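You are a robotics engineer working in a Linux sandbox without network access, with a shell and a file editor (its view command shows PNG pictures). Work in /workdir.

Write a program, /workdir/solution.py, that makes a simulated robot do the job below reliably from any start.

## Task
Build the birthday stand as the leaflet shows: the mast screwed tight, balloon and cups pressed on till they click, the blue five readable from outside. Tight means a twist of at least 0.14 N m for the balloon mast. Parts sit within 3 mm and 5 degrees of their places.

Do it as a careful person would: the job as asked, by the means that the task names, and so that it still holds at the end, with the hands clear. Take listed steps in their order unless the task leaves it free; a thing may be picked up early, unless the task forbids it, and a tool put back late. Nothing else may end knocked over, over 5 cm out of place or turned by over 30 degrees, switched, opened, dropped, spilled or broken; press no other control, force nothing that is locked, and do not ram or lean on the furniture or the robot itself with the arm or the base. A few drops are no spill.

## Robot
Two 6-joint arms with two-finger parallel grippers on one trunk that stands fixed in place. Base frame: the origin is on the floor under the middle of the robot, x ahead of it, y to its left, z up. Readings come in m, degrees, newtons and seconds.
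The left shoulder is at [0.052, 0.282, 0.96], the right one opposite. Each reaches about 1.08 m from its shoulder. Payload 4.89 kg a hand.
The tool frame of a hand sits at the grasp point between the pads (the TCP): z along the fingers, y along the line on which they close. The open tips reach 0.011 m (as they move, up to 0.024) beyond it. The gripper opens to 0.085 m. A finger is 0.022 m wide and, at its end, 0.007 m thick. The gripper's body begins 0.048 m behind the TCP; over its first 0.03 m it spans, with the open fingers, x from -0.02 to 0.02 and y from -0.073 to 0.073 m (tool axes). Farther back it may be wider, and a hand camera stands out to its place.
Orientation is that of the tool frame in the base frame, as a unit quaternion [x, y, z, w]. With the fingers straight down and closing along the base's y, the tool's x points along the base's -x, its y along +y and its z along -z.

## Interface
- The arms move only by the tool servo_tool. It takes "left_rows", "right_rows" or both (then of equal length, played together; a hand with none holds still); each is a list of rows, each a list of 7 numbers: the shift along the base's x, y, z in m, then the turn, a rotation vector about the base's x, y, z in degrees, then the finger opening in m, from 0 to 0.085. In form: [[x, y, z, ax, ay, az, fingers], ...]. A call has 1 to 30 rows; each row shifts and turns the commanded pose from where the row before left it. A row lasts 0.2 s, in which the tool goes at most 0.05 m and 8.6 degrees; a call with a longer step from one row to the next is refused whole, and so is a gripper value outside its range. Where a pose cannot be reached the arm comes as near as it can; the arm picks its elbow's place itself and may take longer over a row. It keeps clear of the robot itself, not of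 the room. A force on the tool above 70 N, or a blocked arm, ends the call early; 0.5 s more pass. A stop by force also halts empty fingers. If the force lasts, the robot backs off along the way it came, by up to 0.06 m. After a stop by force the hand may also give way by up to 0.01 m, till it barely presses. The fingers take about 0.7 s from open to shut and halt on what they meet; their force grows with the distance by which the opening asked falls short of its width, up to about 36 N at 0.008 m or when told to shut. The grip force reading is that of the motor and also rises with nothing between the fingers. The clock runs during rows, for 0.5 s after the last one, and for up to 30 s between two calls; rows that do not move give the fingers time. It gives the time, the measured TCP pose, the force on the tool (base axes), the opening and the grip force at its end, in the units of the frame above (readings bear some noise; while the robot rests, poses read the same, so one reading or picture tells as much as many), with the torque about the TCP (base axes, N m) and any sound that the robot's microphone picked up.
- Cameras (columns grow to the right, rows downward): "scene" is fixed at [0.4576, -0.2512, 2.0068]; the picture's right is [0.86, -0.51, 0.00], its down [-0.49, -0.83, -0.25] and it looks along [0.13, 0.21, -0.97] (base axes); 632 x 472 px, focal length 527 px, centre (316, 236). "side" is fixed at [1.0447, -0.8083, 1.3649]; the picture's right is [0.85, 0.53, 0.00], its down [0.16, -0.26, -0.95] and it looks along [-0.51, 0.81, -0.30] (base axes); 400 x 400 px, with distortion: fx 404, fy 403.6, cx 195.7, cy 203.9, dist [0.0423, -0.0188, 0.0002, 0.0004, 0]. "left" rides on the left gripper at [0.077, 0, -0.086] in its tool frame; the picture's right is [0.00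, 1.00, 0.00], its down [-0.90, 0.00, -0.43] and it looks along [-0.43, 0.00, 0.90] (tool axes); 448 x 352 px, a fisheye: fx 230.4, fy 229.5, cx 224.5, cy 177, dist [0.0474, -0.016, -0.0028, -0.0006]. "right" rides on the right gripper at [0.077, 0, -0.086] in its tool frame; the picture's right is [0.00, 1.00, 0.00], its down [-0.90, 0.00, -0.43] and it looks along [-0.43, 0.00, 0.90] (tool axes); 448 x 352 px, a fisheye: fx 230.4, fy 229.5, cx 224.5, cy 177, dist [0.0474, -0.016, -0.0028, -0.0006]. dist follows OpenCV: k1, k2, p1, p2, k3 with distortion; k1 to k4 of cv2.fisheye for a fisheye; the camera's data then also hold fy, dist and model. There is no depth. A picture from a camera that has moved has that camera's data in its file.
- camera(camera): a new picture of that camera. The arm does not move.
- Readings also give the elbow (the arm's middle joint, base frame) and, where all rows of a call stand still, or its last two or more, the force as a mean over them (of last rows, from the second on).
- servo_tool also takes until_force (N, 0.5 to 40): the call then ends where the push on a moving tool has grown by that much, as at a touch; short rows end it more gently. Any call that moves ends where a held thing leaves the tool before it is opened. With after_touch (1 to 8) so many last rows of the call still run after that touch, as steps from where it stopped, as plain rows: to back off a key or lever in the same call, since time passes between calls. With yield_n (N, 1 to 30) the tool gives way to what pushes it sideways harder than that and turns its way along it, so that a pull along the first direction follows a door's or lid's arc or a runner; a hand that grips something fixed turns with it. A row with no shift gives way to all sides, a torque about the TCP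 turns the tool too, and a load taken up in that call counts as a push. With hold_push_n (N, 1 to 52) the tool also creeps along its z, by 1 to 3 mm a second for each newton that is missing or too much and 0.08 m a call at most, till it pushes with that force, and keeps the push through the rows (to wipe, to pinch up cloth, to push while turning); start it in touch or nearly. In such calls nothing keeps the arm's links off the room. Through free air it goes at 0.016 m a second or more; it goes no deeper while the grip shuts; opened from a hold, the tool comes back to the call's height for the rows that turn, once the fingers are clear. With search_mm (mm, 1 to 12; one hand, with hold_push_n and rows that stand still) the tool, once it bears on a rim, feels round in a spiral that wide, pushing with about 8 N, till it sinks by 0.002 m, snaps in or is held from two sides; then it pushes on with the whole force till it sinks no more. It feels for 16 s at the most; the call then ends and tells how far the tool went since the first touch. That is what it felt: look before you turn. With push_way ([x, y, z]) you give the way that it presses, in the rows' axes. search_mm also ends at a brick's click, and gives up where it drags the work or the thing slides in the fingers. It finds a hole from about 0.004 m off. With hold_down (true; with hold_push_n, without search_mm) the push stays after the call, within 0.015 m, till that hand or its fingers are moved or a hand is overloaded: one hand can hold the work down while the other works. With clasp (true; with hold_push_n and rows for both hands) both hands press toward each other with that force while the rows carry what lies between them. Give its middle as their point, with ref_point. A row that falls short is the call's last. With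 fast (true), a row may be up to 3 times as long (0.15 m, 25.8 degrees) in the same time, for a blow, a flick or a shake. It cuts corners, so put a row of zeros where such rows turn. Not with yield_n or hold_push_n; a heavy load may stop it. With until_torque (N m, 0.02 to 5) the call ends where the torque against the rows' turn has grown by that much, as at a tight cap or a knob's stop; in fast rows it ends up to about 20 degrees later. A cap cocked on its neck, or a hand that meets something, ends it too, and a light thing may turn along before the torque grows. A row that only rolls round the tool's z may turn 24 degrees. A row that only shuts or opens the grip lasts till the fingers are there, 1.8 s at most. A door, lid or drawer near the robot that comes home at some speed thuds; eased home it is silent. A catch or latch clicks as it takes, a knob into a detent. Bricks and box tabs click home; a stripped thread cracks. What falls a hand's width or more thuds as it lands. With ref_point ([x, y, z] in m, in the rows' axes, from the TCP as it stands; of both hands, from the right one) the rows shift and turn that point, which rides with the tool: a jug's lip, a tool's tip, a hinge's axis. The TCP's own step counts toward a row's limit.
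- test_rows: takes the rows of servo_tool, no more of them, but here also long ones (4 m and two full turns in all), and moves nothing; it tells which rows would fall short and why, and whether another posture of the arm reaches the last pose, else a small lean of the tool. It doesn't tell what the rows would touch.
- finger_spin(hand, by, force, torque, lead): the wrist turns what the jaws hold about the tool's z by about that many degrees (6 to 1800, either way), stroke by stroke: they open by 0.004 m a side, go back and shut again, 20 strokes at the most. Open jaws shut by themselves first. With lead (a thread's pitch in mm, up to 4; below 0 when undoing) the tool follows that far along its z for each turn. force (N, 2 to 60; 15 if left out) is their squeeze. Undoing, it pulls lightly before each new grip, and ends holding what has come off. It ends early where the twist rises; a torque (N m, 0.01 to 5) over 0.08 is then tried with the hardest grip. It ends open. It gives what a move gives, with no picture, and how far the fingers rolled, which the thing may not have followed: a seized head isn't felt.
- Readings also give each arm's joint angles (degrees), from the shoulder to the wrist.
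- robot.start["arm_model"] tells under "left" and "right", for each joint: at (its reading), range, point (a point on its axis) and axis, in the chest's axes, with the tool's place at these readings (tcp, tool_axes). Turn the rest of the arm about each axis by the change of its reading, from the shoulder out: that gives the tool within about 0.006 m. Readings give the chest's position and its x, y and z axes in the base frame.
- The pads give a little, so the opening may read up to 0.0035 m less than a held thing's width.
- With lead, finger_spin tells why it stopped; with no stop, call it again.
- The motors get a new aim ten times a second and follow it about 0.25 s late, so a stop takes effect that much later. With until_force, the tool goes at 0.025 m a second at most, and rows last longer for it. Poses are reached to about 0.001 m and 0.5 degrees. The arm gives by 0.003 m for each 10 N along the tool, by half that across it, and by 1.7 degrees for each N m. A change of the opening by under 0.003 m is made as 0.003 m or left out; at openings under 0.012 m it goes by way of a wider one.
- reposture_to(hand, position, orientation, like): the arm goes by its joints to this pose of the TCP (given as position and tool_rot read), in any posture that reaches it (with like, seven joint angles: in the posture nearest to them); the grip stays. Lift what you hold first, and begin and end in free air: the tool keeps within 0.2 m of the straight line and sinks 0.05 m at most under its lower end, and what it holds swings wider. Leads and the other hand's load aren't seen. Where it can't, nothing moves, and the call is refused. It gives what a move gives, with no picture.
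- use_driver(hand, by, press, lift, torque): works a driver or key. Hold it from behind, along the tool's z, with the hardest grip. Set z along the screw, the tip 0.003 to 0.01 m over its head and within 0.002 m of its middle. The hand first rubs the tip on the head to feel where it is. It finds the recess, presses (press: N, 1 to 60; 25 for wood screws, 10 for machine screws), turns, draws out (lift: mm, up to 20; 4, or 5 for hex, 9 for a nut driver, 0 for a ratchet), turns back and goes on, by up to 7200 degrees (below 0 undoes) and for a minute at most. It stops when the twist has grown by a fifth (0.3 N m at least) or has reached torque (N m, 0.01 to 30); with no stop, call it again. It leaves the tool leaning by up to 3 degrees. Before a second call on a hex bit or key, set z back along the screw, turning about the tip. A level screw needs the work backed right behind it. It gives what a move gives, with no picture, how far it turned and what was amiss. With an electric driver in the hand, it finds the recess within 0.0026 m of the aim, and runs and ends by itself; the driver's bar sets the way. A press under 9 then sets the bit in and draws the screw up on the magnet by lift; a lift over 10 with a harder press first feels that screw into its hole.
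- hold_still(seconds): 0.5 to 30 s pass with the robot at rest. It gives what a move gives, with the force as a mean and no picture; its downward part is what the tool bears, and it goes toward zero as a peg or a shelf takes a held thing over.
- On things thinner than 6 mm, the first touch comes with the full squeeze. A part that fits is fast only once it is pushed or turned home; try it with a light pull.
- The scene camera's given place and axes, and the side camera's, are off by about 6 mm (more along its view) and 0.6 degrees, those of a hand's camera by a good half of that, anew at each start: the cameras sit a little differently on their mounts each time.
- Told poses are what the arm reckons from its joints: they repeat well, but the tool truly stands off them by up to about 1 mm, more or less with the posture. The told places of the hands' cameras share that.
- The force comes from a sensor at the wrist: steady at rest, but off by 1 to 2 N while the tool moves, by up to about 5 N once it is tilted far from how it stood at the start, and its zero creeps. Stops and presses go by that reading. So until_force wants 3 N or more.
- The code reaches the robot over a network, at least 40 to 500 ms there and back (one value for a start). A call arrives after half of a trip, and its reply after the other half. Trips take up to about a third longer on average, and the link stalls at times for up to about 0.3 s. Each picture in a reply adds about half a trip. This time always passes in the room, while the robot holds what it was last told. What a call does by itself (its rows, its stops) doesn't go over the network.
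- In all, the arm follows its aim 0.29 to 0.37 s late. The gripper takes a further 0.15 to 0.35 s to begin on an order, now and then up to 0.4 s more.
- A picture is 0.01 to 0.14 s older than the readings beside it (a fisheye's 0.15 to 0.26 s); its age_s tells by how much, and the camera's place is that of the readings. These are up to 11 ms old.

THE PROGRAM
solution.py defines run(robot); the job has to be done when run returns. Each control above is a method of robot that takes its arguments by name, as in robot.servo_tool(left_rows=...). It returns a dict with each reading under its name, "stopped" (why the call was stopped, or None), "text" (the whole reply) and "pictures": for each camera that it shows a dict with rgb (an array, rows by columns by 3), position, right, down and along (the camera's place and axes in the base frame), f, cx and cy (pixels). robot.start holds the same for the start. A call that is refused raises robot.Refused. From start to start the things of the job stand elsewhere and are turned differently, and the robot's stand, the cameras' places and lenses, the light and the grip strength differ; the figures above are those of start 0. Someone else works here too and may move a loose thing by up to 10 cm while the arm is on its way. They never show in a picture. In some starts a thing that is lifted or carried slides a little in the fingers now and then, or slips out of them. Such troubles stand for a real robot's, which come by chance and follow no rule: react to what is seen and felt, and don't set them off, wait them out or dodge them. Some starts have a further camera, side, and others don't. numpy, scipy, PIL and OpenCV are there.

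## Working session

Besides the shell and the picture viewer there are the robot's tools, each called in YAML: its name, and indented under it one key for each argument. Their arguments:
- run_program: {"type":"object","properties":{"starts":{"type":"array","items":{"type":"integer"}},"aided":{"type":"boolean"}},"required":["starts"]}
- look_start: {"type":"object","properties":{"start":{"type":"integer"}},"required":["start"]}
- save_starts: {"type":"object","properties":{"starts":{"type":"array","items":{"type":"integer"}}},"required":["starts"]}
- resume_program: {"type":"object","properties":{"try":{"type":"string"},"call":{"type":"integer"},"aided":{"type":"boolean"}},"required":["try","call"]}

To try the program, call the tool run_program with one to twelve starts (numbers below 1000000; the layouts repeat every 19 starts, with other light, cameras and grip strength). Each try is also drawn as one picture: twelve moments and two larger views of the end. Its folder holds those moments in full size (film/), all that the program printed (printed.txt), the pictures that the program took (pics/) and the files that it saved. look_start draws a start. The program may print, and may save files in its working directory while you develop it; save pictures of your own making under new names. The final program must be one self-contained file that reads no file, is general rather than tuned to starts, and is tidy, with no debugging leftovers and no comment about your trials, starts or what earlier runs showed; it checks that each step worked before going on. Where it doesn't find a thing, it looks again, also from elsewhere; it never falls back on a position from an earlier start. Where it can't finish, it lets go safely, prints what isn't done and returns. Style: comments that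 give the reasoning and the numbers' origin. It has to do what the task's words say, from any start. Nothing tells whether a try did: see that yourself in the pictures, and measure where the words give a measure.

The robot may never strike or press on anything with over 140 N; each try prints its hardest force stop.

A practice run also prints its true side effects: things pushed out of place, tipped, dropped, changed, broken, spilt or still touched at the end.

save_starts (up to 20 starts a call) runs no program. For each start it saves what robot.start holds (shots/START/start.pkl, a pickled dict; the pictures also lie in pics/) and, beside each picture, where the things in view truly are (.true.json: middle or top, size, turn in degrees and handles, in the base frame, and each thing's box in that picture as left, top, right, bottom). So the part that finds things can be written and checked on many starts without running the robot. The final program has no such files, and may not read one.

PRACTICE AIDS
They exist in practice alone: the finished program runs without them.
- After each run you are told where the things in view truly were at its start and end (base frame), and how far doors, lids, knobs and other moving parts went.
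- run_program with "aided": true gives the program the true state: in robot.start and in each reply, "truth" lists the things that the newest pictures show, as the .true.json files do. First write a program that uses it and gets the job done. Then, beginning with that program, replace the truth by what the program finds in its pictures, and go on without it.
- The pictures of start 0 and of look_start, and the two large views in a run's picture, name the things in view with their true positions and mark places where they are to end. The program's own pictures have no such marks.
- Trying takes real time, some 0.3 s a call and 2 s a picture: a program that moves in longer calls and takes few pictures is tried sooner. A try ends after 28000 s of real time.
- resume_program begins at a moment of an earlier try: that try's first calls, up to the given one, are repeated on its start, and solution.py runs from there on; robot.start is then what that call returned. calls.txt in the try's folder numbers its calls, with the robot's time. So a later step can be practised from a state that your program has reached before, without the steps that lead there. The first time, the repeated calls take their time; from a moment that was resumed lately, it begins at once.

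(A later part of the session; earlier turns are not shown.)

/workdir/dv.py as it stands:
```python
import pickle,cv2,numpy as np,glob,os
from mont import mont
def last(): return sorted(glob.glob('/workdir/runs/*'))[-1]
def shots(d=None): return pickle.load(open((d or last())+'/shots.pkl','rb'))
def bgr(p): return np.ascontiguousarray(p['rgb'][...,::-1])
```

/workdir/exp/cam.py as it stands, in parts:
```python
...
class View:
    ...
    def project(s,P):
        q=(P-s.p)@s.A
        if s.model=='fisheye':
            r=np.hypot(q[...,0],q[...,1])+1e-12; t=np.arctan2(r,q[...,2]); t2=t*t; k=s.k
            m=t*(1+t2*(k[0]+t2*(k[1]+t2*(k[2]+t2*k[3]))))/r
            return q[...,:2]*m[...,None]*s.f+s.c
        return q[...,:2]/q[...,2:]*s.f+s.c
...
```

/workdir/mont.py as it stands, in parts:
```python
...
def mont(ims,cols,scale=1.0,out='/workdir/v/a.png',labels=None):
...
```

View /workdir/start0/pics/000_scene.png

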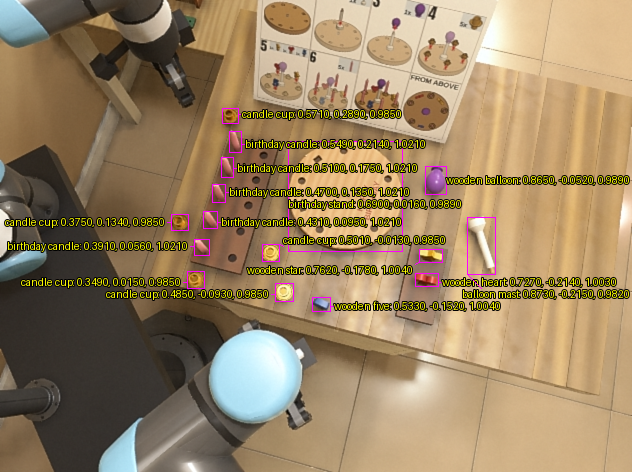

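```bash
cd /workdir && cat exp/base0.py && cat exp/cal1.py && cat mont.py && ls shots/0 shots/0/pics && python3 - <<'E'
import json,glob
for n in range(19):
    f=sorted(glob.glob(f'shots/{n}/pics/*scene*.true.json'))[0]
    t=json.load(open(f))
    if n==0: print(json.dumps(t)[:1200])
E
```

```text
import numpy as np, pickle, time, cv2
from scipy.spatial.transform import Rotation as Rot
DOWN=np.array([[-1.,0,0],[0,1,0],[0,0,-1]])
def rz(d): return Rot.from_euler('z',d,degrees=True).as_matrix()
def ry(d): return Rot.from_euler('y',d,degrees=True).as_matrix()
def rx(d): return Rot.from_euler('x',d,degrees=True).as_matrix()
class B:
    def __init__(s,robot):
        s.r=robot; s.last=robot.start; s.shots=[]; s.w={'left':0.085,'right':0.085}
    def pose(s,h): return np.array(s.last[h+'_position']),Rot.from_quat(s.last[h+'_tool_rot']).as_matrix()
    def call(s,name,**k):
        r=getattr(s.r,name)(**k)
        if 'left_position' in r: s.last=r
        return r
    def go(s,h,p,R=None,w=None,step=0.045,astep=8,**k):
        p0,R0=s.pose(h)
        if R is None: R=R0
        if w is not None: s.w[h]=w
        d=np.array(p)-p0; rv=Rot.from_matrix(R@R0.T).as_rotvec(degrees=True)
        n=int(max(1,np.ceil(np.linalg.norm(d)/step),np.ceil(np.linalg.norm(rv)/astep)))
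        rows=[[*(d/n),*(rv/n),s.w[h]]]*n
        rows=[[float(x) for x in r] for r in rows]
        while rows:
            r=s.call('servo_tool',**{h+'_rows':rows[:30]},**k); rows=rows[30:]
            if r['stopped']: print('STOP',r['stopped'][:90]); break
        return r
    def shot(s,c,tag=''):
        r=s.call('camera',camera=c); p=r['pictures'][c]
        s.shots.append(dict(tag=tag,cam=c,pic=p,read={k:v for k,v in r.items() if k!='pictures'}))
        return p
    def save(s): pickle.dump(s.shots,open('shots.pkl','wb'))
import sys; sys.path[:0]=['/workdir','/workdir/exp']
from dv import *; from cam import *
from scipy.optimize import least_squares
from scipy.ndimage import map_coordinates
np.set_printoptions(precision=2,suppress=True,linewidth=150)
S=shots('runs/004_start0'); V=[View(s['pic']) for s in S[:8]]
obs=pickle.load(open('/tmp/obs.pkl','rb'))
ang=np.array([-126,-54,18,90,162,-90,54,126.])
def H(x,k): 
    a=np.radians(ang[k])+x[9]; return np.array([x[6]+x[10]*np.cos(a),x[7]+x[10]*np.sin(a),x[8]])
def f(x):
    for v in V: v.set(x[:6])
    return np.concatenate([V[i].project(H(x,np.argmin(abs(ang-a))))-uv for i,a,uv,_ in obs])
x0=np.r_[np.zeros(6),0.69,0.016,0.992,np.radians(43),0.092]
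r=least_squares(f,x0,loss='soft_l1',f_scale=0.3,x_scale=0.001); x=r.x
print(x[:3]*1000,np.degrees(x[3:6]),x[6:9]*1000,np.degrees(x[9]),x[10]*1000,np.std(r.fun)); 
print(np.sqrt(np.diag(np.linalg.inv(r.jac.T@r.jac)))*0.2*1000)
print(r.fun.reshape(-1,2).T)
print('areas',[np.mean([o[3] for o in obs if np.argmin(abs(ang-o[1]))==k]).round() for k in range(8)])
np.save('/tmp/corr0.npy',x)
# part profiles: resample on the plane through the axis that faces the camera
def grid(im,half,res,step=0.005):
    im=np.ascontiguousarray(im[...,::-1]); n=im.shape[0]; c=half/res
    for k in range(-20,21):
        u=int(round(c+k*step/res))
        if 0<=u<n:
            for j in range(-20,21):
                w=int(round(c+j*step/res))
                if 0<=w<n: cv2.circle(im,(u,w),2 if (k%2==0 and j%2==0) else 1,(0,255,0) if k and j else (255,255,0),-1)
    return im
out=[]
def side(i,c,half,yaw=None):
    v=View(S[i]['pic'],x[:6]); d=np.array(c)-v.p
    a=np.arctan2(d[1],d[0])-np.pi/2 if yaw is None else np.radians(yaw)
    res=half/300
    out.append(grid(v.plane(c,[np.cos(a),np.sin(a),0],[0,0,1],half,res),half,res))
side(8,[0.485,-0.093,0.985],0.025)
n=lambda y:np.array([np.sin(np.radians(y)),-np.cos(np.radians(y)),0])*0.006
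side(10,np.array([0.533,-0.152,1.005])+n(-55),0.04,-55)
side(11,np.array([0.727,-0.214,1.005])+n(-45),0.04,-45)
side(12,np.array([0.762,-0.178,1.005])+n(-45),0.04,-45)
side(15,[0.391,0.056,1.025],0.05)
side(7,[x[6],x[7],1.0],0.025)
mont(out,3)
import sys,cv2,numpy as np
def mont(ims,cols,scale=1.0,out='/workdir/v/a.png',labels=None):
    ims=[cv2.imread(i) if isinstance(i,str) else i for i in ims]
    ims=[cv2.resize(i,None,fx=scale,fy=scale,interpolation=cv2.INTER_CUBIC if scale>1 else cv2.INTER_AREA) for i in ims]
    h=max(i.shape[0] for i in ims); w=max(i.shape[1] for i in ims)
    rows=-(-len(ims)//cols); M=np.zeros((rows*h,cols*w,3),np.uint8)
    for k,i in enumerate(ims):
        y,x=k//cols*h,k%cols*w
        M[y:y+i.shape[0],x:x+i.shape[1]]=i if i.ndim==3 else i[...,None]
        if labels: cv2.putText(M,str(labels[k]),(x+3,y+14),0,0.5,(0,255,0),1)
    cv2.imwrite(out,M)
if __name__=='__main__':
    mont(sys.argv[3:],int(sys.argv[1]),float(sys.argv[2]),labels=[s.split('/')[-1][:-4] for s in sys.argv[3:]])
shots/0:
pics
start.pkl

shots/0/pics:
000_left.json
000_left.png
000_left.true.json
000_right.json
000_right.png
000_right.true.json
000_scene.json
000_scene.png
000_scene.true.json
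000_side.json
000_side.png
000_side.true.json
{"time_s": 0.0, "things": [{"name": "birthday stand", "centre": [0.69, 0.016, 0.989], "size": [0.23, 0.23, 0.038], "yaw": 43.0, "tilt": 0, "foot_top_z": [0.97, 1.008], "box": [288, 141, 402, 251]}, {"name": "birthday candle", "centre": [0.391, 0.056, 1.021], "size": [0.013, 0.013, 0.092], "yaw": -45.0, "tilt": 0, "foot_top_z": [0.975, 1.067], "box": [194, 239, 209, 255]}, {"name": "birthday candle", "centre": [0.431, 0.095, 1.021], "size": [0.013, 0.013, 0.092], "yaw": -45.0, "tilt": 0, "foot_top_z": [0.975, 1.067], "box": [203, 211, 217, 228]}, {"name": "birthday candle", "centre": [0.47, 0.135, 1.021], "size": [0.013, 0.013, 0.092], "yaw": -45.0, "tilt": 0, "foot_top_z": [0.975, 1.067], "box": [212, 184, 225, 202]}, {"name": "birthday candle", "centre": [0.51, 0.175, 1.021], "size": [0.013, 0.013, 0.092], "yaw": -45.0, "tilt": 0, "foot_top_z": [0.975, 1.067], "box": [221, 157, 233, 177]}, {"name": "birthday candle", "centre": [0.549, 0.214, 1.021], "size": [0.013, 0.013, 0.092], "yaw": -45.0, "tilt": 0, "foot_top_z": [0.975, 1.067], "box": [229, 131, 241, 152]}, {"name": "wooden five", "centre": [0.533, -0.152, 1.004], "size": [0.032, 0.012, 0.068], "yaw": -55.0, "tilt": 0, "foot
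```

```bash
cd /workdir && cat exp/e6.py && cat exp/e8.py
```

```text
def frame(z,y):
    z=unit(np.array(z,float)); y=np.array(y,float); y=unit(y-z*(y@z)); return np.stack([np.cross(y,z),y,z],-1)
def axis(yaw,tilt):
    a,t=np.radians([yaw,tilt]); return np.array([np.cos(a)*np.sin(t),np.sin(a)*np.sin(t),np.cos(t)])
def run(robot):
    b=B(robot); h='right'; g='left'; b.w[g]=0.0212
    print([still(b,g,3)['left_wrist_torque'][2] for i in range(4)])
    b.w[g]=0; still(b,g,1); out=[]
    for i in range(14):
        r=b.call('servo_tool',left_rows=[[0,0,0,0,0,-1.0 if i<8 else -3,0]]+[[0,0,0,0,0,0,0]]*2)
        out.append((r['left_joint angles'][-1],r['left_wrist_torque'][2],r.get('heard')))
    print(out); truth(b,'mast'); truth(b,'stand')
    still(b,g,1,w=0.03); p,R=b.pose(g); b.go(g,p+[0,0,0.05]); goj(b,g,[0.5,0.3,1.25],DOWN)
    u=axis(-125,79); foot=np.array([0.8645,-0.0515,0.989])-0.027*u; c=foot+0.0315*u
    y=unit(np.cross(EZ,u)); z=-EZ; R=frame(z,y)
    z=unit(-EZ-0.25*axis(-125,90)); R=frame(z,y)
    if R[0,0]>0: R=R@rz(180)
    p=c-0.014*z
    goj(b,h,p-0.06*z,R,w=0.062); b.shot(h,'pre'); b.go(h,p,step=0.02); show('grip',still(b,h,1,w=0),h); b.shot(h,'in')
    b.go(h,p+[-0.05,-0.05,0.1]); uin=R.T@u; print('axis in hand',uin)
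    Rg=frame([0.3,1,-0.76],[1,0,0])
    if (Rg@uin)[2]<0: Rg=Rg@rz(180)
    U=Rg@uin; Z=Rg[:,2]; F=np.array([0.56,-0.06,1.17]); print(ik(h,F-0.014*Z,Rg))
    goj(b,h,F-0.014*Z,Rg)
    Rt=frame(-U,Z)
    if abs(ik(g,F,Rt)[0][5])>100: Rt=Rt@rz(180)
    goj(b,g,F+0.08*U,Rt,w=0.056); b.shot(g,'see'); show('in',b.go(g,F+0.012*U,step=0.02),g); b.shot(g,'around'); b.shot('side')
    show('take',still(b,g,1,w=0),g); show('giver',b.last,h); show('let',still(b,h,1,w=0.06),h)
    b.go(h,F-0.1*Z); b.shot(g,'in'); goj(b,h,[0.5,-0.3,1.2],DOWN)
    C=np.array([0.6905,0.0168,0.996])
    goj(b,g,[0.64,0.02,1.19],rz(-30)@DOWN); b.go(g,C+[0,0,0.112+0.0435+0.006]); b.shot(g,'above'); b.shot('side')
    show('touch',b.go(g,C+[0,0,0.102+0.04],step=0.002,until_force=4),g); b.shot(g,'touch'); truth(b,'wooden balloon')
    show('search',still(b,g,3,hold_push_n=30,search_mm=4),g); b.shot(g,'pressed'); truth(b,'wooden balloon')
    show('open',still(b,g,1,w=0.06),g); truth(b,'wooden balloon')
    b.save()
def frame(z,y):
    z=unit(np.array(z,float)); y=np.array(y,float); y=unit(y-z*(y@z)); return np.stack([np.cross(y,z),y,z],-1)
def curve(b,h,n,dz=0.001):
    out=[]
    for i in range(n):
        r=b.call('servo_tool',**{h+'_rows':[[0,0,-dz,0,0,0,b.w[h]]]+[[0,0,0,0,0,0,b.w[h]]]*2})
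        out.append('%.1f:%.1f%s'%(r[h+'_position'][2]*1000-1000,r[h+'_force'][2],r.get('heard','')))
        if r[h+'_force'][2]>32: break
    print(' '.join(out))
def run(robot):
    b=B(robot); h='right'; b.w[h]=0
    uin=np.array([0.906,0,-0.423]); C=np.array([0.6897,0.0165,0.996])
    R=rz(35)@ry(-65)@DOWN
    if (R@uin)[2]<0: R=R@rz(180)
    print(R@uin); at=lambda z:C+[0,0,z+0.0315]-0.014*R[:,2]
    print(ik(h,at(0.14),R))
    goj(b,h,at(0.16),R); b.go(h,at(0.116)); b.shot(h,'above'); b.shot('side'); truth(b,'wooden balloon')
    show('touch',b.go(h,at(0.098),step=0.002,until_force=4),h); truth(b,'wooden balloon')
    show('search',still(b,h,3,hold_push_n=8,search_mm=4,push_way=[0,0,-1]),h); b.shot(h,'pressed'); truth(b,'wooden balloon')
    show('open',still(b,h,1,w=0.06),h); truth(b,'wooden balloon')
    p,_=b.pose(h); b.go(h,p-0.06*R[:,2]); b.shot(h,'left it'); goj(b,h,[0.62,-0.03,1.22],R); goj(b,h,[0.66,0.0,1.21],rz(35)@ry(-10)@DOWN,w=0.0); R=b.pose(h)[1]
    top=lambda z:C+[0,0,z]-0.024*R[:,2]
    b.go(h,top(0.175)); show('touch',b.go(h,top(0.15),step=0.002,until_force=4),h); curve(b,h,25); truth(b,'wooden balloon'); b.shot('side')
    b.go(h,top(0.19)); b.go(h,[0.6,-0.05,1.2])
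    hole=lambda a:C+0.092*np.array([np.cos(np.radians(a+42.9)),np.sin(np.radians(a+42.9)),0])
    c=[0.4840,-0.0924]; b.go(h,[*c,1.08],DOWN,w=0.036); b.go(h,[*c,1.012],step=0.02); still(b,h,1,w=0); b.go(h,[*c,1.08]); H=hole(162)
    b.go(h,[*H[:2],1.08]); b.go(h,[*H[:2],H[2]+0.042+0.001],step=0.02); curve(b,h,35); truth(b,'cup',h)
    b.save()
```

```bash
cd /workdir && python3 - <<'E'
import json,glob,cv2,numpy as np
from mont import mont
for n in range(19):
    T={}
    for f in sorted(glob.glob(f'shots/{n}/pics/*.true.json')):
        for t in json.load(open(f))['things']:
            T[(t['name'],tuple(t['centre']))]=t
    s=f'{n:2d} '
    for key in ('stand','five','star','heart','mast','wooden balloon'):
        for (nm,c),t in T.items():
            if key in nm: s+=f" {key[-6:]}({c[0]:.2f},{c[1]:.2f},{t['yaw']:.0f})"
    s+=' cups '+' '.join(f"({c[0]:.2f},{c[1]:.2f}{',t%d'%t['tilt'] if t['tilt'] else ''})" for (nm,c),t in T.items() if 'cup' in nm)
    cs=[c for (nm,c),t in T.items() if 'candle' in nm and 'cup' not in nm]
    s+=f' cand{len(cs)} {cs[0][:2]}-{cs[-1][:2]}'
    print(s)
ims=[f'shots/{n}/pics/000_scene.png' for n in range(12)]
mont(ims,4,0.75,labels=list(range(12)))
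E
```

```text
 0  stand(0.69,0.02,43) five(0.53,-0.15,-55) star(0.76,-0.18,-45) heart(0.73,-0.21,-45) mast(0.87,-0.21,-50) alloon(0.86,-0.05,-43) cups (0.50,-0.01) (0.57,0.29) (0.38,0.13) (0.35,0.01) (0.48,-0.09) cand5 (0.391, 0.056)-(0.549, 0.214)
 1  stand(0.61,-0.05,141) five(0.84,-0.23,159) star(0.75,-0.18,-39) heart(0.72,-0.22,-39) mast(0.84,0.00,-14) alloon(0.94,-0.05,90) cups (0.69,0.13) (0.45,0.22) (0.58,0.28) (0.76,0.08) (0.67,0.20) cand5 (0.382, 0.047)-(0.542, 0.204)
 2  stand(0.64,-0.01,-45) five(0.80,0.06,-29) star(0.75,-0.18,-60) heart(0.70,-0.21,-60) mast(0.88,-0.05,14) alloon(0.87,-0.22,22) cups (0.55,-0.14) (0.61,0.32) (0.59,-0.19) (0.47,-0.06) (0.71,0.14) cand5 (0.391, 0.056)-(0.549, 0.214)
 3  stand(0.61,-0.03,-44) five(0.77,-0.11,98) star(0.76,-0.18,-46) heart(0.72,-0.22,-46) mast(0.82,-0.23,-90) alloon(0.92,-0.11,-171) cups (0.74,0.07) (0.61,0.28) (0.33,0.06) (0.83,-0.04) (0.40,0.16) cand5 (0.391, 0.056)-(0.549, 0.214)
 4  stand(0.65,-0.03,-44) five(0.56,-0.17,-67) star(0.78,-0.15,-42) heart(0.74,-0.19,-42) mast(0.78,-0.32,4) alloon(0.91,-0.15,-145) cups (0.33,0.10) (0.40,-0.04) (0.48,0.23) (0.48,-0.09) (0.57,0.31) cand5 (0.391, 0.056)-(0.549, 0.214)
 5  stand(0.69,0.05,-45) five(0.85,0.11,57) star(0.80,-0.11,-54) heart(0.76,-0.14,-54) mast(1.00,-0.03,-50) alloon(0.91,-0.09,151) cups (0.53,-0.00) (0.58,-0.05) (0.70,0.30) (0.40,0.16) (0.52,0.29) cand5 (0.462, 0.127)-(0.62, 0.285)
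 6  stand(0.64,-0.03,-45) five(0.57,-0.18,-2) star(0.76,-0.20,-50) heart(0.72,-0.24,-50) mast(0.91,-0.01,68) alloon(0.88,-0.13,22) cups (0.69,0.15) (0.57,0.30) (0.61,0.21,t5) (0.39,-0.02) (0.75,0.08) cand5 (0.408, 0.042)-(0.557, 0.209)
 7  stand(0.70,-0.04,-43) five(0.84,-0.27,-157) star(0.92,-0.09,-49) heart(0.88,-0.12,-49) mast(0.86,0.05,70) alloon(0.93,-0.28,-111) cups (0.50,0.02) (0.51,0.19) (0.77,0.18) (0.42,0.11) (0.44,-0.01) cand5 (0.462, 0.056)-(0.62, 0.214)
 8  stand(0.62,-0.05,-51) five(0.86,-0.06,9) star(0.74,-0.19,-38) heart(0.71,-0.23,-38) mast(0.70,0.17,164) alloon(0.90,-0.17,-152) cups (0.40,-0.02) (0.80,0.06) (0.49,0.25) (0.32,0.04) (0.61,0.34) cand5 (0.391, 0.056)-(0.549, 0.214)
 9  stand(0.64,-0.04,-47) five(0.90,-0.20,82) star(0.81,-0.14,-46) heart(0.78,-0.17,-46) mast(0.79,-0.27,162) alloon(0.89,-0.10,157) cups (0.38,0.12) (0.46,0.20) (0.47,-0.09) (0.36,0.01) (0.63,0.26) cand5 (0.413, 0.046)-(0.562, 0.214)
10  stand(0.65,-0.03,-51) five(0.51,-0.12,137) star(0.76,-0.18,-50) heart(0.72,-0.22,-50) mast(0.87,-0.28,-146) alloon(0.87,-0.12,47) cups (0.38,0.12) (0.44,-0.06) (0.63,0.23) (0.47,0.22) (0.68,0.19) cand5 (0.391, 0.056)-(0.549, 0.214)
11  stand(0.62,-0.05,-49) five(0.77,-0.31,66) star(0.76,-0.20,-46) heart(0.73,-0.24,-46) mast(0.89,-0.20,10) alloon(0.81,-0.12,27) cups (0.51,0.24) (0.41,-0.01,t6) (0.42,0.16) (0.77,0.05) (0.69,0.27) cand5 (0.401, 0.051)-(0.56, 0.209)
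12  stand(0.67,0.02,-43) five(0.59,-0.10,-59) star(0.86,-0.13,-26) heart(0.84,-0.17,-26) mast(0.87,0.03,111) alloon(0.89,-0.04,40) cups (0.51,0.24) (0.34,0.09) (0.41,0.14) (0.46,0.21) (0.52,-0.06) cand5 (0.426, 0.091)-(0.585, 0.25)
13  stand(0.64,-0.03,-45) five(0.56,-0.20,-124) star(0.77,-0.20,-8) heart(0.76,-0.24,-8) mast(0.88,-0.08,-103) alloon(0.78,0.08,18) cups (0.39,0.14) (0.51,0.26) (0.80,-0.09) (0.36,0.05) (0.45,-0.06) cand5 (0.43, 0.073)-(0.582, 0.238)
14  stand(0.69,0.04,139) five(0.75,-0.27,156) star(0.73,-0.17,-41) heart(0.70,-0.21,-41) mast(0.84,-0.11,9) alloon(0.97,-0.08,-69) cups (0.38,0.14) (0.54,-0.09) (0.53,0.27) (0.64,-0.15) (0.44,-0.07) cand5 (0.391, 0.056)-(0.549, 0.214)
15  stand(0.60,-0.05,-46) five(0.68,-0.18,-139) star(0.73,-0.21,-45) heart(0.69,-0.25,-45) mast(0.80,-0.04,19) alloon(0.86,-0.29,-141) cups (0.49,-0.17) (0.40,0.15) (0.33,0.10) (0.72,0.04) (0.62,0.16) cand5 (0.341, 0.014)-(0.502, 0.17)
16  stand(0.64,-0.03,-44) five(0.87,0.02,-61) star(0.76,-0.22,-40) heart(0.73,-0.26,-40) mast(0.88,-0.10,22) alloon(0.82,-0.17,51) cups (0.47,-0.09) (0.76,0.08) (0.59,0.35) (0.35,0.04,t12) (0.65,0.20) cand5 (0.391, 0.056)-(0.549, 0.214)
17  stand(0.64,-0.03,-45) five(0.69,-0.18,10) star(0.78,-0.21,-47) heart(0.74,-0.25,-47) mast(0.87,-0.08,23) alloon(0.89,-0.18,133) cups (0.51,-0.12) (0.45,-0.06) (0.33,0.09) (0.46,0.22) (0.72,0.14) cand5 (0.391, 0.056)-(0.549, 0.214)
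18  stand(0.58,-0.16,46) five(0.74,-0.47,76) star(0.72,-0.28,-30) heart(0.69,-0.32,-30) mast(0.86,-0.18,-164) alloon(0.84,-0.28,-169) cups (0.34,-0.10) (0.40,0.06) (0.62,0.03) (0.45,0.11) (0.70,-0.03) cand5 (0.377, -0.039)-(0.533, 0.122)
```

View /workdir/v/a.png

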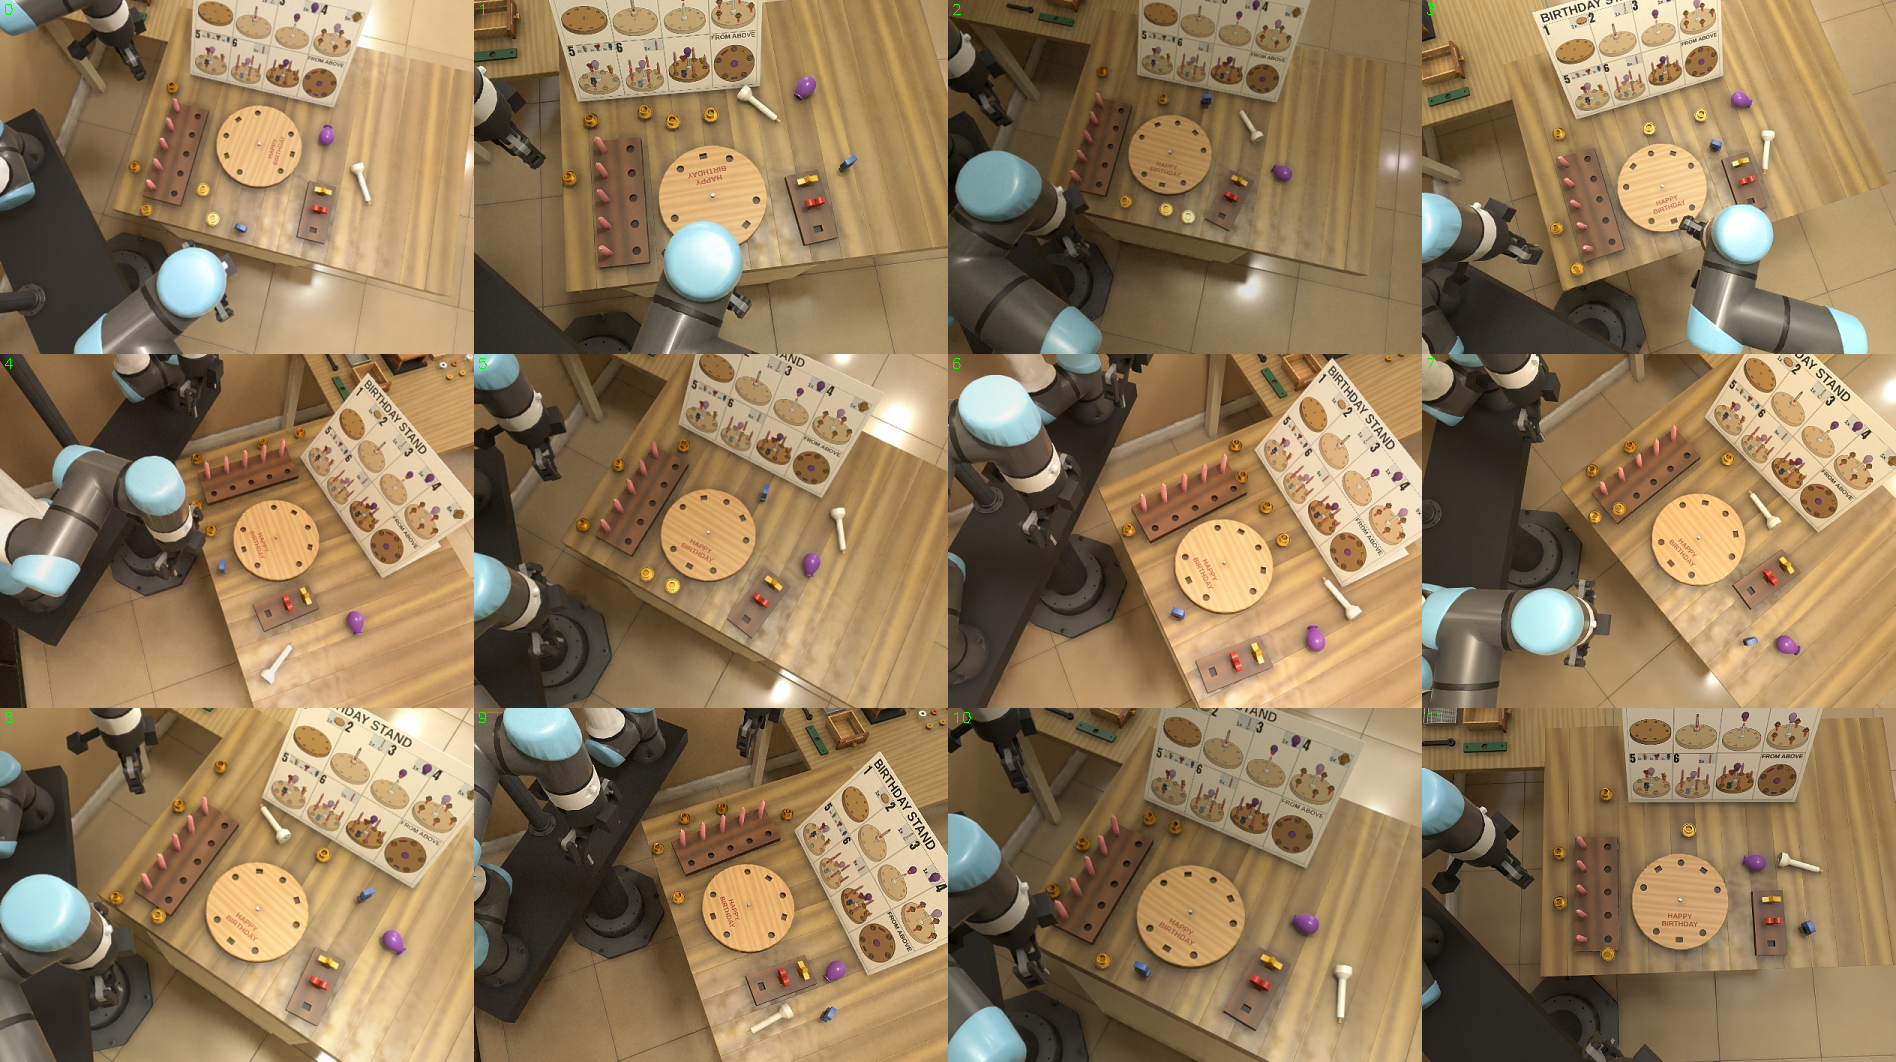

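```bash
cd /workdir && python3 - <<'E'
from dv import *
import json
S=shots('runs/004_start0')
print([(i,s['tag'],s['cam']) for i,s in enumerate(S)])
print(S[0]['pic'].keys())
for n in range(19):
    st=pickle.load(open(f'shots/{n}/start.pkl','rb'))
    p=st['pictures']['scene']
    print(n,p['position'],round(p['f']),np.round(p['along'],2),st['left_position'],st['right_position'],list(st['pictures']),st['chest position'])
print(st['arm_model']['left'])
E
```

```text
[(0, 'stand', 'right'), (1, 'stand', 'right'), (2, 'stand', 'right'), (3, 'stand', 'right'), (4, 'stand', 'right'), (5, 'stand', 'right'), (6, 'stand', 'right'), (7, 'stud', 'right'), (8, 'cup', 'right'), (9, 'cup', 'right'), (10, 'five', 'right'), (11, 'heart', 'right'), (12, 'star', 'right'), (13, 'mast', 'right'), (14, 'balloon', 'right'), (15, 'candle', 'right'), (16, 'hand', 'left'), (17, 'hand', 'side'), (18, 'hand', 'left'), (19, 'hand', 'left'), (20, 'w40', 'right'), (21, 'hand', 'left'), (22, 'w13', 'right')]
dict_keys(['position', 'right', 'down', 'along', 'f', 'cx', 'cy', 'fy', 'dist', 'model', 'age_s', 'rgb'])
0 [ 0.4576 -0.2512  2.0068] 527 [ 0.13  0.21 -0.97] [0.4966, 0.2607, 1.2388] [0.4162, -0.2275, 1.2576] ['scene', 'right', 'left', 'side'] [0.0002, -0.0001, 0.9598]
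1 [ 0.4033 -0.1979  1.9695] 628 [ 0.22  0.18 -0.96] [0.4259, 0.2085, 1.2632] [0.4473, -0.1569, 1.2195] ['scene', 'right', 'left', 'side'] [-0.0001, 0.0, 0.9599]
2 [ 0.4725 -0.3285  1.9895] 515 [ 0.16  0.25 -0.96] [0.3538, 0.1591, 1.3062] [0.3633, -0.1358, 1.3117] ['scene', 'right', 'left', 'side'] [-0.0001, -0.0001, 0.9601]
3 [ 0.4478 -0.1072  1.968 ] 523 [ 0.18  0.09 -0.98] [0.3615, 0.1413, 1.2883] [0.5284, -0.1859, 1.1927] ['scene', 'right', 'left', 'side'] [0.0001, -0.0, 0.96]
4 [ 0.7395 -0.4246  1.9764] 525 [-0.17  0.34 -0.92] [0.3742, 0.103, 1.2595] [0.5092, -0.2351, 1.2235] ['scene', 'right', 'left', 'side'] [0.0001, -0.0, 0.9602]
5 [ 0.5978 -0.2422  2.0428] 604 [ 0.08  0.28 -0.96] [0.4234, 0.2128, 1.255] [0.3771, -0.0917, 1.2814] ['scene', 'right', 'left', 'side'] [0.0001, -0.0001, 0.96]
6 [ 0.6515 -0.3872  1.9844] 598 [-0.13  0.38 -0.91] [0.3566, 0.1521, 1.2983] [0.3578, -0.1498, 1.3044] ['scene', 'right', 'left', 'side'] [0.0, 0.0001, 0.9599]
7 [ 0.6219 -0.2535  2.0118] 568 [-0.02  0.21 -0.98] [0.3728, 0.1081, 1.2843] [0.4951, -0.2625, 1.2266] ['scene', 'right', 'left', 'side'] [0.0001, 0.0001, 0.96]
8 [ 0.5161 -0.3266  2.0254] 640 [ 0.06  0.33 -0.94] [0.4284, 0.2035, 1.2382] [0.3512, -0.1635, 1.2841] ['scene', 'right', 'left', 'side'] [-0.0001, 0.0001, 0.96]
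9 [ 0.693  -0.3771  1.9519] 542 [-0.16  0.33 -0.93] [0.4987, 0.2557, 1.2203] [0.3606, -0.1431, 1.3042] ['scene', 'right', 'left', 'side'] [-0.0, 0.0001, 0.96]
10 [ 0.5156 -0.3911  1.9568] 648 [ 0.14  0.4  -0.91] [0.4115, 0.2352, 1.2598] [0.374, -0.1046, 1.2742] ['scene', 'right', 'left', 'side'] [-0.0, -0.0, 0.9602]
11 [ 0.4791 -0.1225  1.973 ] 555 [ 0.14  0.13 -0.98] [0.427, 0.2061, 1.2439] [0.3386, -0.1897, 1.3035] ['scene', 'right', 'left', 'side'] [-0.0, -0.0, 0.96]
12 [ 0.6793 -0.2603  1.9227] 588 [-0.06  0.35 -0.93] [0.4684, 0.3077, 1.2378] [0.4489, -0.1523, 1.2298] ['scene', 'right', 'left', 'side'] [-0.0001, 0.0001, 0.9601]
13 [ 0.2663 -0.0485  1.9728] 439 [ 0.28  0.05 -0.96] [0.4131, 0.2332, 1.2864] [0.4318, -0.1958, 1.2727] ['scene', 'right', 'left', 'side'] [-0.0001, 0.0001, 0.9599]
14 [ 0.6513 -0.3215  2.0084] 585 [-0.08  0.32 -0.94] [0.4386, 0.1806, 1.2312] [0.4407, -0.1756, 1.2572] ['scene', 'right', 'left', 'side'] [0.0001, -0.0001, 0.96]
15 [ 0.4992 -0.3037  2.0007] 636 [ 0.08  0.32 -0.94] [0.3767, 0.0942, 1.2917] [0.4678, -0.3091, 1.243] ['scene', 'right', 'left', 'side'] [0.0001, 0.0002, 0.96]
16 [ 0.6424 -0.3158  2.0133] 594 [-0.11  0.26 -0.96] [0.4558, 0.1308, 1.2234] [0.361, -0.143, 1.3095] ['scene', 'right', 'left', 'side'] [-0.0001, -0.0001, 0.96]
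17 [ 0.5818 -0.286   1.9769] 648 [-0.    0.3  -0.95] [0.4436, 0.1691, 1.233] [0.4938, -0.2648, 1.2219] ['scene', 'right', 'left', 'side'] [-0.0, -0.0, 0.9601]
18 [ 0.5499 -0.6472  2.2904] 648 [ 0.04  0.37 -0.93] [0.3797, 0.0807, 1.2909] [0.3169, -0.2233, 1.3219] ['scene', 'right', 'left', 'side'] [-0.0, -0.0, 0.96]
{'at': [30.0, -2.23, 0.0, 70.0, 67.81, 89.98, 29.95], 'range': [[-170.0, 170.0], [-95.0, 112.0], [0.0, 0.0], [2.0, 164.0], [-66.0, 273.0], [-170.0, 170.0], [-175.0, 175.0]], 'point': [[0.06, 0.42, 0.0], [-0.009, 0.3005, 0.0], [-0.009, 0.3005, 0.0], [0.0422, 0.4222, 0.4247], [0.3564, 0.2408, 0.573], [0.2929, 0.1308, 0.573], [0.3796, 0.0807, 0.473]], 'axis': [[0.0, 0.0, -1.0], [0.5, 0.866, 0.0], [0.0, 0.0, 0.0], [0.5, 0.866, 0.0], [-0.5, -0.866, 0.0], [0.866, -0.5, 0.0007], [-0.0005, 0.0006, 1.0]], 'slides': [False, False, False, False, False, False, False], 'tcp': [0.3797, 0.0806, 0.331], 'tool_axes': [[-1.0, 0.0008, -0.0005], [0.0008, 1.0, -0.0006], [0.0005, -0.0006, -1.0]]}
```

```bash
mkdir -p /workdir/src && cd /workdir && cat > src/a_geometry.py <<'E'
"""Builds the birthday stand: mast, balloon, five cups, star, heart and five, five candles.

Every step is the same loop: survey the table from above, look at the part from close by, grip it
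(by way of the other hand if no one grip serves for both taking and placing), measure how it sits
in the fingers and where its seat is, feel it home, and check the result.

Lengths are metres and angles degrees. A pose is a 4 x 4 matrix; most helpers take stacks of them.
"""
import heapq
import itertools
from dataclasses import dataclass, field

import cv2
import numpy as np
from scipy import ndimage
from scipy.optimize import least_squares
from scipy.spatial import ConvexHull
from scipy.spatial.transform import Rotation

MM = 0.001
UP = np.array([0.0, 0.0, 1.0])


class Setback(Exception):
    """An attempt went wrong in a way that looking again and retrying may cure."""


# ---------------------------------------------------------------------------------------------
# Poses and solids
# ---------------------------------------------------------------------------------------------

def length(v):
    return np.linalg.norm(v, axis=-1)


def unit(v):
    return v / np.maximum(length(v), 1e-12)[..., None]


def dot(a, b):
    return (a * b).sum(-1)


def pose(position=(0, 0, 0), axes=np.eye(3)):
    position, axes = np.asarray(position, float), np.asarray(axes, float)
    result = np.zeros(np.broadcast_shapes(position.shape[:-1], axes.shape[:-2]) + (4, 4))
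    result[..., :3, :3], result[..., :3, 3], result[..., 3, 3] = axes, position, 1
    return result


def turn(axis, degrees):
    """Rotation about 'x', 'y' or 'z'."""
    vector = np.radians(degrees)[..., None] * np.eye(3)['xyz'.index(axis)]
    axes = Rotation.from_rotvec(vector.reshape(-1, 3)).as_matrix()
    return pose(axes=axes.reshape(vector.shape + (3,)))


def nudge(step):
    """The pose for a shift (step[:3]) and a rotation vector in radians (step[3:])."""
    return pose(step[:3], Rotation.from_rotvec(step[3:]).as_matrix())


def inverse(p):
    axes = np.swapaxes(p[..., :3, :3], -1, -2)
    return pose(-(axes @ p[..., :3, 3:])[..., 0], axes)


def carry(p, points):
    """Points given in the frame of a pose, in the frame that the pose is given in."""
    points = np.asarray(points, float)
    if points.ndim == 1:
        return p[..., :3, :3] @ points + p[..., :3, 3]
    return points @ np.swapaxes(p[..., :3, :3], -1, -2) + p[..., None, :3, 3]


def origin(p):
    return p[..., :3, 3]


def z_axis(p):
    return p[..., :3, 2]


def angle(a, b):
    return np.degrees(np.arccos(np.clip(dot(unit(a), unit(b)), -1, 1)))


def heading(v):
    return np.degrees(np.arctan2(v[..., 1], v[..., 0]))


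def along(start, direction):
    """A pose at start whose z axis has the given direction."""
    return pose(start) @ turn('z', heading(direction)) @ turn('y', angle(direction, UP))


def circle(radius, count, z=0.0):
    a = np.linspace(0, 2 * np.pi, count, endpoint=False)
    return np.c_[radius * np.cos(a), radius * np.sin(a), np.full(count, z)]


@dataclass
class Block:
    """A box, or a cylinder along z, in the frame `place`, grown on all sides by `pad`."""
    place: np.ndarray
    half: np.ndarray
    round: bool = False
    pad: float = 0.0

    def at(self, p, pad=0.0):
        return Block(p @ self.place, self.half, self.round, self.pad + pad)

    def distance(self, points):
        local = np.abs((points - origin(self.place)) @ self.place[:3, :3])
        if self.round:
            local[..., 0], local[..., 1] = np.hypot(local[..., 0], local[..., 1]), 0
        excess = local - self.half
        return length(np.maximum(excess, 0)) + np.minimum(excess.max(-1), 0) - self.pad

    def corners(self):
        half = self.half + self.pad
        if self.round:
            return carry(self.place, np.r_[circle(half[0], 16, -half[2]), circle(half[0], 16, half[2])])
        return carry(self.place, np.array(list(itertools.product((-1, 1), repeat=3))) * half)

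    def skin(self, spacing):
        """Points all over the surface, for testing this block against others."""
        ticks = [np.linspace(-1, 1, int(np.ceil(2 * h / spacing)) + 1) for h in self.half]
        grid = np.array(list(itertools.product(*ticks)))
        grid = grid[np.abs(grid).max(1) > 0.999]
        if self.round:
            grid[:, :2] = unit(grid[:, :2]) * np.abs(grid[:, :2]).max(1, keepdims=True)
        return carry(self.place, grid * self.half)


def box(low, high, scale=MM):
    low, high = np.array(low) * scale, np.array(high) * scale
    return Block(pose((low + high) / 2), np.abs(high - low) / 2)


def drum(radius, bottom, top):
    """Cylinder on the z axis, from sizes in mm."""
    return Block(pose((0, 0, (bottom + top) / 2 * MM)), np.array([radius, radius, (top - bottom) / 2]) * MM, True)


def rod(a, b, radius):
    return Block(along((a + b) / 2, b - a), np.array([0, 0, length(b - a) / 2]), pad=radius)


def gaps(points, pads, blocks, enough=0.03):
    """For each row of padded points, the least distance to the blocks, counted up to `enough`."""
    flat, pads = points.reshape(-1, 3), np.broadcast_to(pads, points.shape[:-1]).ravel()
    least = np.full(len(flat), enough)
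    x, y, z = flat.T.copy()
    for block in blocks:
        reach = np.abs(block.place[:3, :3]) @ block.half + block.pad + enough
        mid = origin(block.place)
        near = np.flatnonzero(np.abs(z - mid[2]) < reach[2] + pads)
        near = near[(np.abs(x[near] - mid[0]) < reach[0] + pads[near])
                    & (np.abs(y[near] - mid[1]) < reach[1] + pads[near])]
        if len(near):
            least[near] = np.minimum(least[near], block.distance(flat[near]) - pads[near])
    return least.reshape(points.shape[:-1]).min(-1)

E
cat > src/b_robot_model.py <<'E'

# ---------------------------------------------------------------------------------------------
# The robot's shape and joints
# ---------------------------------------------------------------------------------------------

HANDS = ('left', 'right')
OTHER = {'left': 'right', 'right': 'left'}
MIRROR = {'left': -1.0, 'right': 1.0}
DOWN = turn('y', 180)                       # fingers down, closing along the base's y

# Link lengths, as read from the joint axes in robot.start['arm_model'].
ARM_BASE = {'left': np.array([0.06, 0.42, 0.96]), 'right': np.array([0.06, -0.42, 0.96])}
UPPER_ARM, FOREARM, SIDE_STEP, WRIST_LINK, HAND_LINK = 0.425, 0.392, 0.134, 0.1, 0.242
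# Joint limits for planning: inside the real ones, off the stretched elbow and the straight wrist,
# and with the elbow kept in front of the wall behind the robot.
JOINT_LOW = np.array([-35, -22, 10, -58, 20, -170])
JOINT_HIGH = np.array([95, 75, 150, 200, 160, 170])

# Hand camera in the tool frame (x right, y down, z along the view), from the robot's description.
HAND_CAMERA = pose((0.077, 0, -0.086)) @ turn('y', -25.5) @ turn('z', 90)


def joints_for(hand, tool):
    """Elbow-up joint angles for tool poses, and by how many degrees they keep inside the limits."""
    side, z, x = MIRROR[hand], z_axis(tool), tool[..., :3, 0]
    wrist = origin(tool) - HAND_LINK * z - ARM_BASE[hand]
    spread = np.hypot(wrist[..., 0], wrist[..., 1])
    swing = np.arctan2(wrist[..., 1], wrist[..., 0]) - side * np.arcsin(np.minimum(SIDE_STEP / spread, 1))
    outward = np.stack([np.cos(swing), np.sin(swing), 0 * swing], -1)
    across = np.cross(UP, outward)
    link = unit(np.cross(z, across))
    forearm_end = wrist - WRIST_LINK * link
    far, high = dot(forearm_end, outward), forearm_end[..., 2]
    elbow = np.arccos(np.clip((far ** 2 + high ** 2 - UPPER_ARM ** 2 - FOREARM ** 2)
                              / (2 * UPPER_ARM * FOREARM), -1, 1))
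    shoulder = np.arctan2(far, high) - np.arctan2(FOREARM * np.sin(elbow), UPPER_ARM + FOREARM * np.cos(elbow))
    bend = shoulder + elbow - np.arctan2(-link[..., 2], dot(link, outward))
    lean = np.arccos(np.clip(side * dot(z, across), -1, 1))
    roll = np.arctan2(-side * dot(np.cross(link, x), z), -dot(link, x))
    q = np.degrees(np.stack([side * swing, shoulder, elbow, bend, lean, roll], -1))
    return q, np.minimum(q - JOINT_LOW, JOINT_HIGH - q).min(-1)


def arm_at(hand, q):
    """The tool pose at joint angles q, and the arm as rods (start, end, radius)."""
    side, q = MIRROR[hand], np.radians(q)
    swing, shoulder, elbow, bend, lean, roll = np.moveaxis(q, -1, 0)[..., None]
    outward = np.cos(swing) * np.array([1, 0, 0]) + side * np.sin(swing) * np.array([0, 1, 0])
    inward = side * np.cross(UP, outward)
    knee = ARM_BASE[hand] + UPPER_ARM * (np.sin(shoulder) * outward + np.cos(shoulder) * UP)
    end = knee + FOREARM * (np.sin(shoulder + elbow) * outward + np.cos(shoulder + elbow) * UP)
    dip = shoulder + elbow - bend
    link = np.cos(dip) * outward - np.sin(dip) * UP
    z = -np.sin(lean) * (np.sin(dip) * outward + np.cos(dip) * UP) + np.cos(lean) * inward
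    x = -np.cos(roll) * link - side * np.sin(roll) * np.cross(z, link)
    bent = end + SIDE_STEP * inward
    wrist = bent + WRIST_LINK * link
    rods = [((ARM_BASE[hand] + knee) / 2 + SIDE_STEP * inward, knee + SIDE_STEP * inward, 0.065),
            (knee + 0.15 * inward, knee, 0.068), (knee, end, 0.052), (end - 0.02 * inward, bent, 0.05),
            (bent - 0.025 * link, wrist, 0.05), (wrist - 0.025 * z, wrist + 0.1 * z, 0.05)]
    return pose(wrist + HAND_LINK * z, np.stack([x, np.cross(z, x), z], -1)), rods


def fingertip(opening):
    """How far the tips reach beyond the TCP: they swing on 57 mm links, from 11 mm (open) to 25 mm."""
    sine = (opening / 2 - 5 * MM) / (57.2 * MM)
    return 11 * MM + 57.2 * MM * (np.sqrt(1 - sine ** 2) - 0.755)


def gripper_blocks(opening):
    """The gripper in the tool frame, measured in pictures: the two pads first, then the rest."""
    inner, tip = opening / 2 / MM, fingertip(opening) / MM
    finger = [((-11, inner, tip - 37.5), (11, inner + 7.5, tip)),
              ((-9, inner + 7, tip - 37.5), (9, inner + 14, tip - 19)),
              ((-18, inner + 3, tip - 52), (18, inner + 33, tip - 36)),
              ((-19, 8, -72), (19, min(inner + 46, 75), tip - 52))]
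    blocks = [box(np.multiply(low, (1, s, 1)), np.multiply(high, (1, s, 1))) for low, high in finger for s in (1, -1)]
    return blocks + [box((-20, -68, -95), (20, 68, -65)), box((-31, -38, -100), (31, 38, -48)), drum(40, -145, -100),
                     box((-57, -18, -121), (-31, 18, -82)), box((31, -22, -125), (100, 22, -80))]


def gripper_points(opening):
    """Points on the gripper with the room that each is given: none at the pads, 3 mm elsewhere."""
    blocks = gripper_blocks(opening)
    fine = np.concatenate([b.skin(8 * MM) for b in blocks[:2]])
    coarse = np.concatenate([b.skin(19 * MM) for b in blocks[2:]])
    coarse = coarse[gaps(coarse[:, None], 0, blocks) > -MM]
    return np.r_[fine, coarse], np.r_[np.zeros(len(fine)), np.full(len(coarse), 3 * MM)]

E
cat > build.sh <<'E'
#!/bin/bash
# usage: build.sh [extra files...]  -> solution.py
cd /workdir && cat src/[a-z]_*.py "$@" > solution.py
E
chmod +x build.sh
cat > lib.py <<'E'
import glob,sys,pickle,json
for _f in sorted(glob.glob('/workdir/src/[a-z]_*.py')):
    exec(compile(open(_f).read(),_f,'exec'))
from mont import mont
np.set_printoptions(precision=3,suppress=True,linewidth=170)
def bgr(p): return np.ascontiguousarray((p['rgb'] if isinstance(p,dict) else p)[...,::-1])
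E
cat > /tmp/t1.py <<'E'
import sys; sys.path[:0]=['/workdir','/workdir/exp']
from lib import *
from cam import View as V0
S=pickle.load(open('runs/004_start0/shots.pkl','rb'))
for h in HANDS:
    q=np.random.uniform(JOINT_LOW,JOINT_HIGH,(500,6)); T,_=arm_at(h,q); q2,m=joints_for(h,T); print(np.mean(np.abs(q-q2).max(1)<1e-6))
st=pickle.load(open('shots/3/start.pkl','rb'))
for h in HANDS:
    T=pose(st[h+'_position'],Rotation.from_quat(st[h+'_tool_rot']).as_matrix()); print(joints_for(h,T),st[h+'_joint angles'])
    p=st['pictures'][h]; print(inverse(T@HAND_CAMERA)@pose(p['position'],np.array([p['right'],p['down'],p['along']]).T))
print(len(gripper_points(0.04)[0]))
def toolof(p): return pose(p['position'],np.array([p['right'],p['down'],p['along']]).T)@inverse(HAND_CAMERA)
def draw(i,T,w,sc=3,crop=None):
    v=V0(S[i]['pic']); im=cv2.resize(bgr(S[i]['pic']),None,fx=sc,fy=sc,interpolation=cv2.INTER_CUBIC)
    im=(255*(im/255.)**0.6).astype(np.uint8)
    for b in gripper_blocks(w):
        c=carry(T,b.corners())
        if ((c-v.p)@v.A)[:,2].min()<0.005: continue
        h=cv2.convexHull(((v.project(c)+0.5)*sc).astype(np.int32)); cv2.polylines(im,[h],True,(0,255,0),1)
    return im
print([S[i]['read'].keys() for i in (16,)])
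ims=[draw(16,toolof(S[15]['pic']),0.085,2),draw(18,toolof(S[20]['pic']),0.085,2),draw(19,toolof(S[20]['pic']),0.04,2),draw(21,toolof(S[22]['pic']),0.013,2)]
mont(ims,2)
E
python3 /tmp/t1.py; grep -n "hand" runs/004_start0/calls.txt | head; tail -22 runs/004_start0/calls.txt | cut -c1-170; ls exp
```

```text
0.926
0.928
(array([23.701, -9.941, 77.176, 67.236, 90.   , 23.701]), np.float64(12.05930127953329)) [23.7, -10.0, 0.0, 77.2, 67.2, 90.0, 23.7]
[[ 1.     0.     0.001  0.   ]
 [-0.     1.     0.002  0.001]
 [-0.001 -0.002  1.    -0.001]
 [ 0.     0.     0.     1.   ]]
(array([11.771,  2.444, 80.18 , 82.489, 90.089, 11.885]), np.float64(24.443898670633345)) [11.7, 2.4, 0.0, 80.2, 82.6, 90.0, 11.8]
[[ 1.     0.001  0.003  0.   ]
 [-0.001  1.     0.002  0.   ]
 [-0.003 -0.002  1.    -0.   ]
 [ 0.     0.     0.     1.   ]]
492
[dict_keys(['stopped', 'text', 'taken'])]
73 89.4 s servo_tool
74 90.5 s hold_still
75 90.6 s camera
76 92.0 s servo_tool
77 95.7 s servo_tool
78 96.9 s servo_tool
79 98.0 s hold_still
80 98.1 s camera
81 101.1 s servo_tool
82 104.6 s servo_tool
83 104.7 s camera
84 104.9 s camera
85 108.1 s servo_tool
86 108.2 s camera
87 109.8 s servo_tool
88 111.4 s hold_still
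89 111.5 s camera
90 111.7 s camera
91 113.4 s servo_tool
92 115.1 s hold_still
93 115.2 s camera
94 115.4 s camera
base0.py
cal0.py
cal1.py
cal2.py
cam.py
e1.py
e2.py
e3.py
e4.py
e5.py
e6.py
e7.py
e8.py
fix.py
kin.py
```

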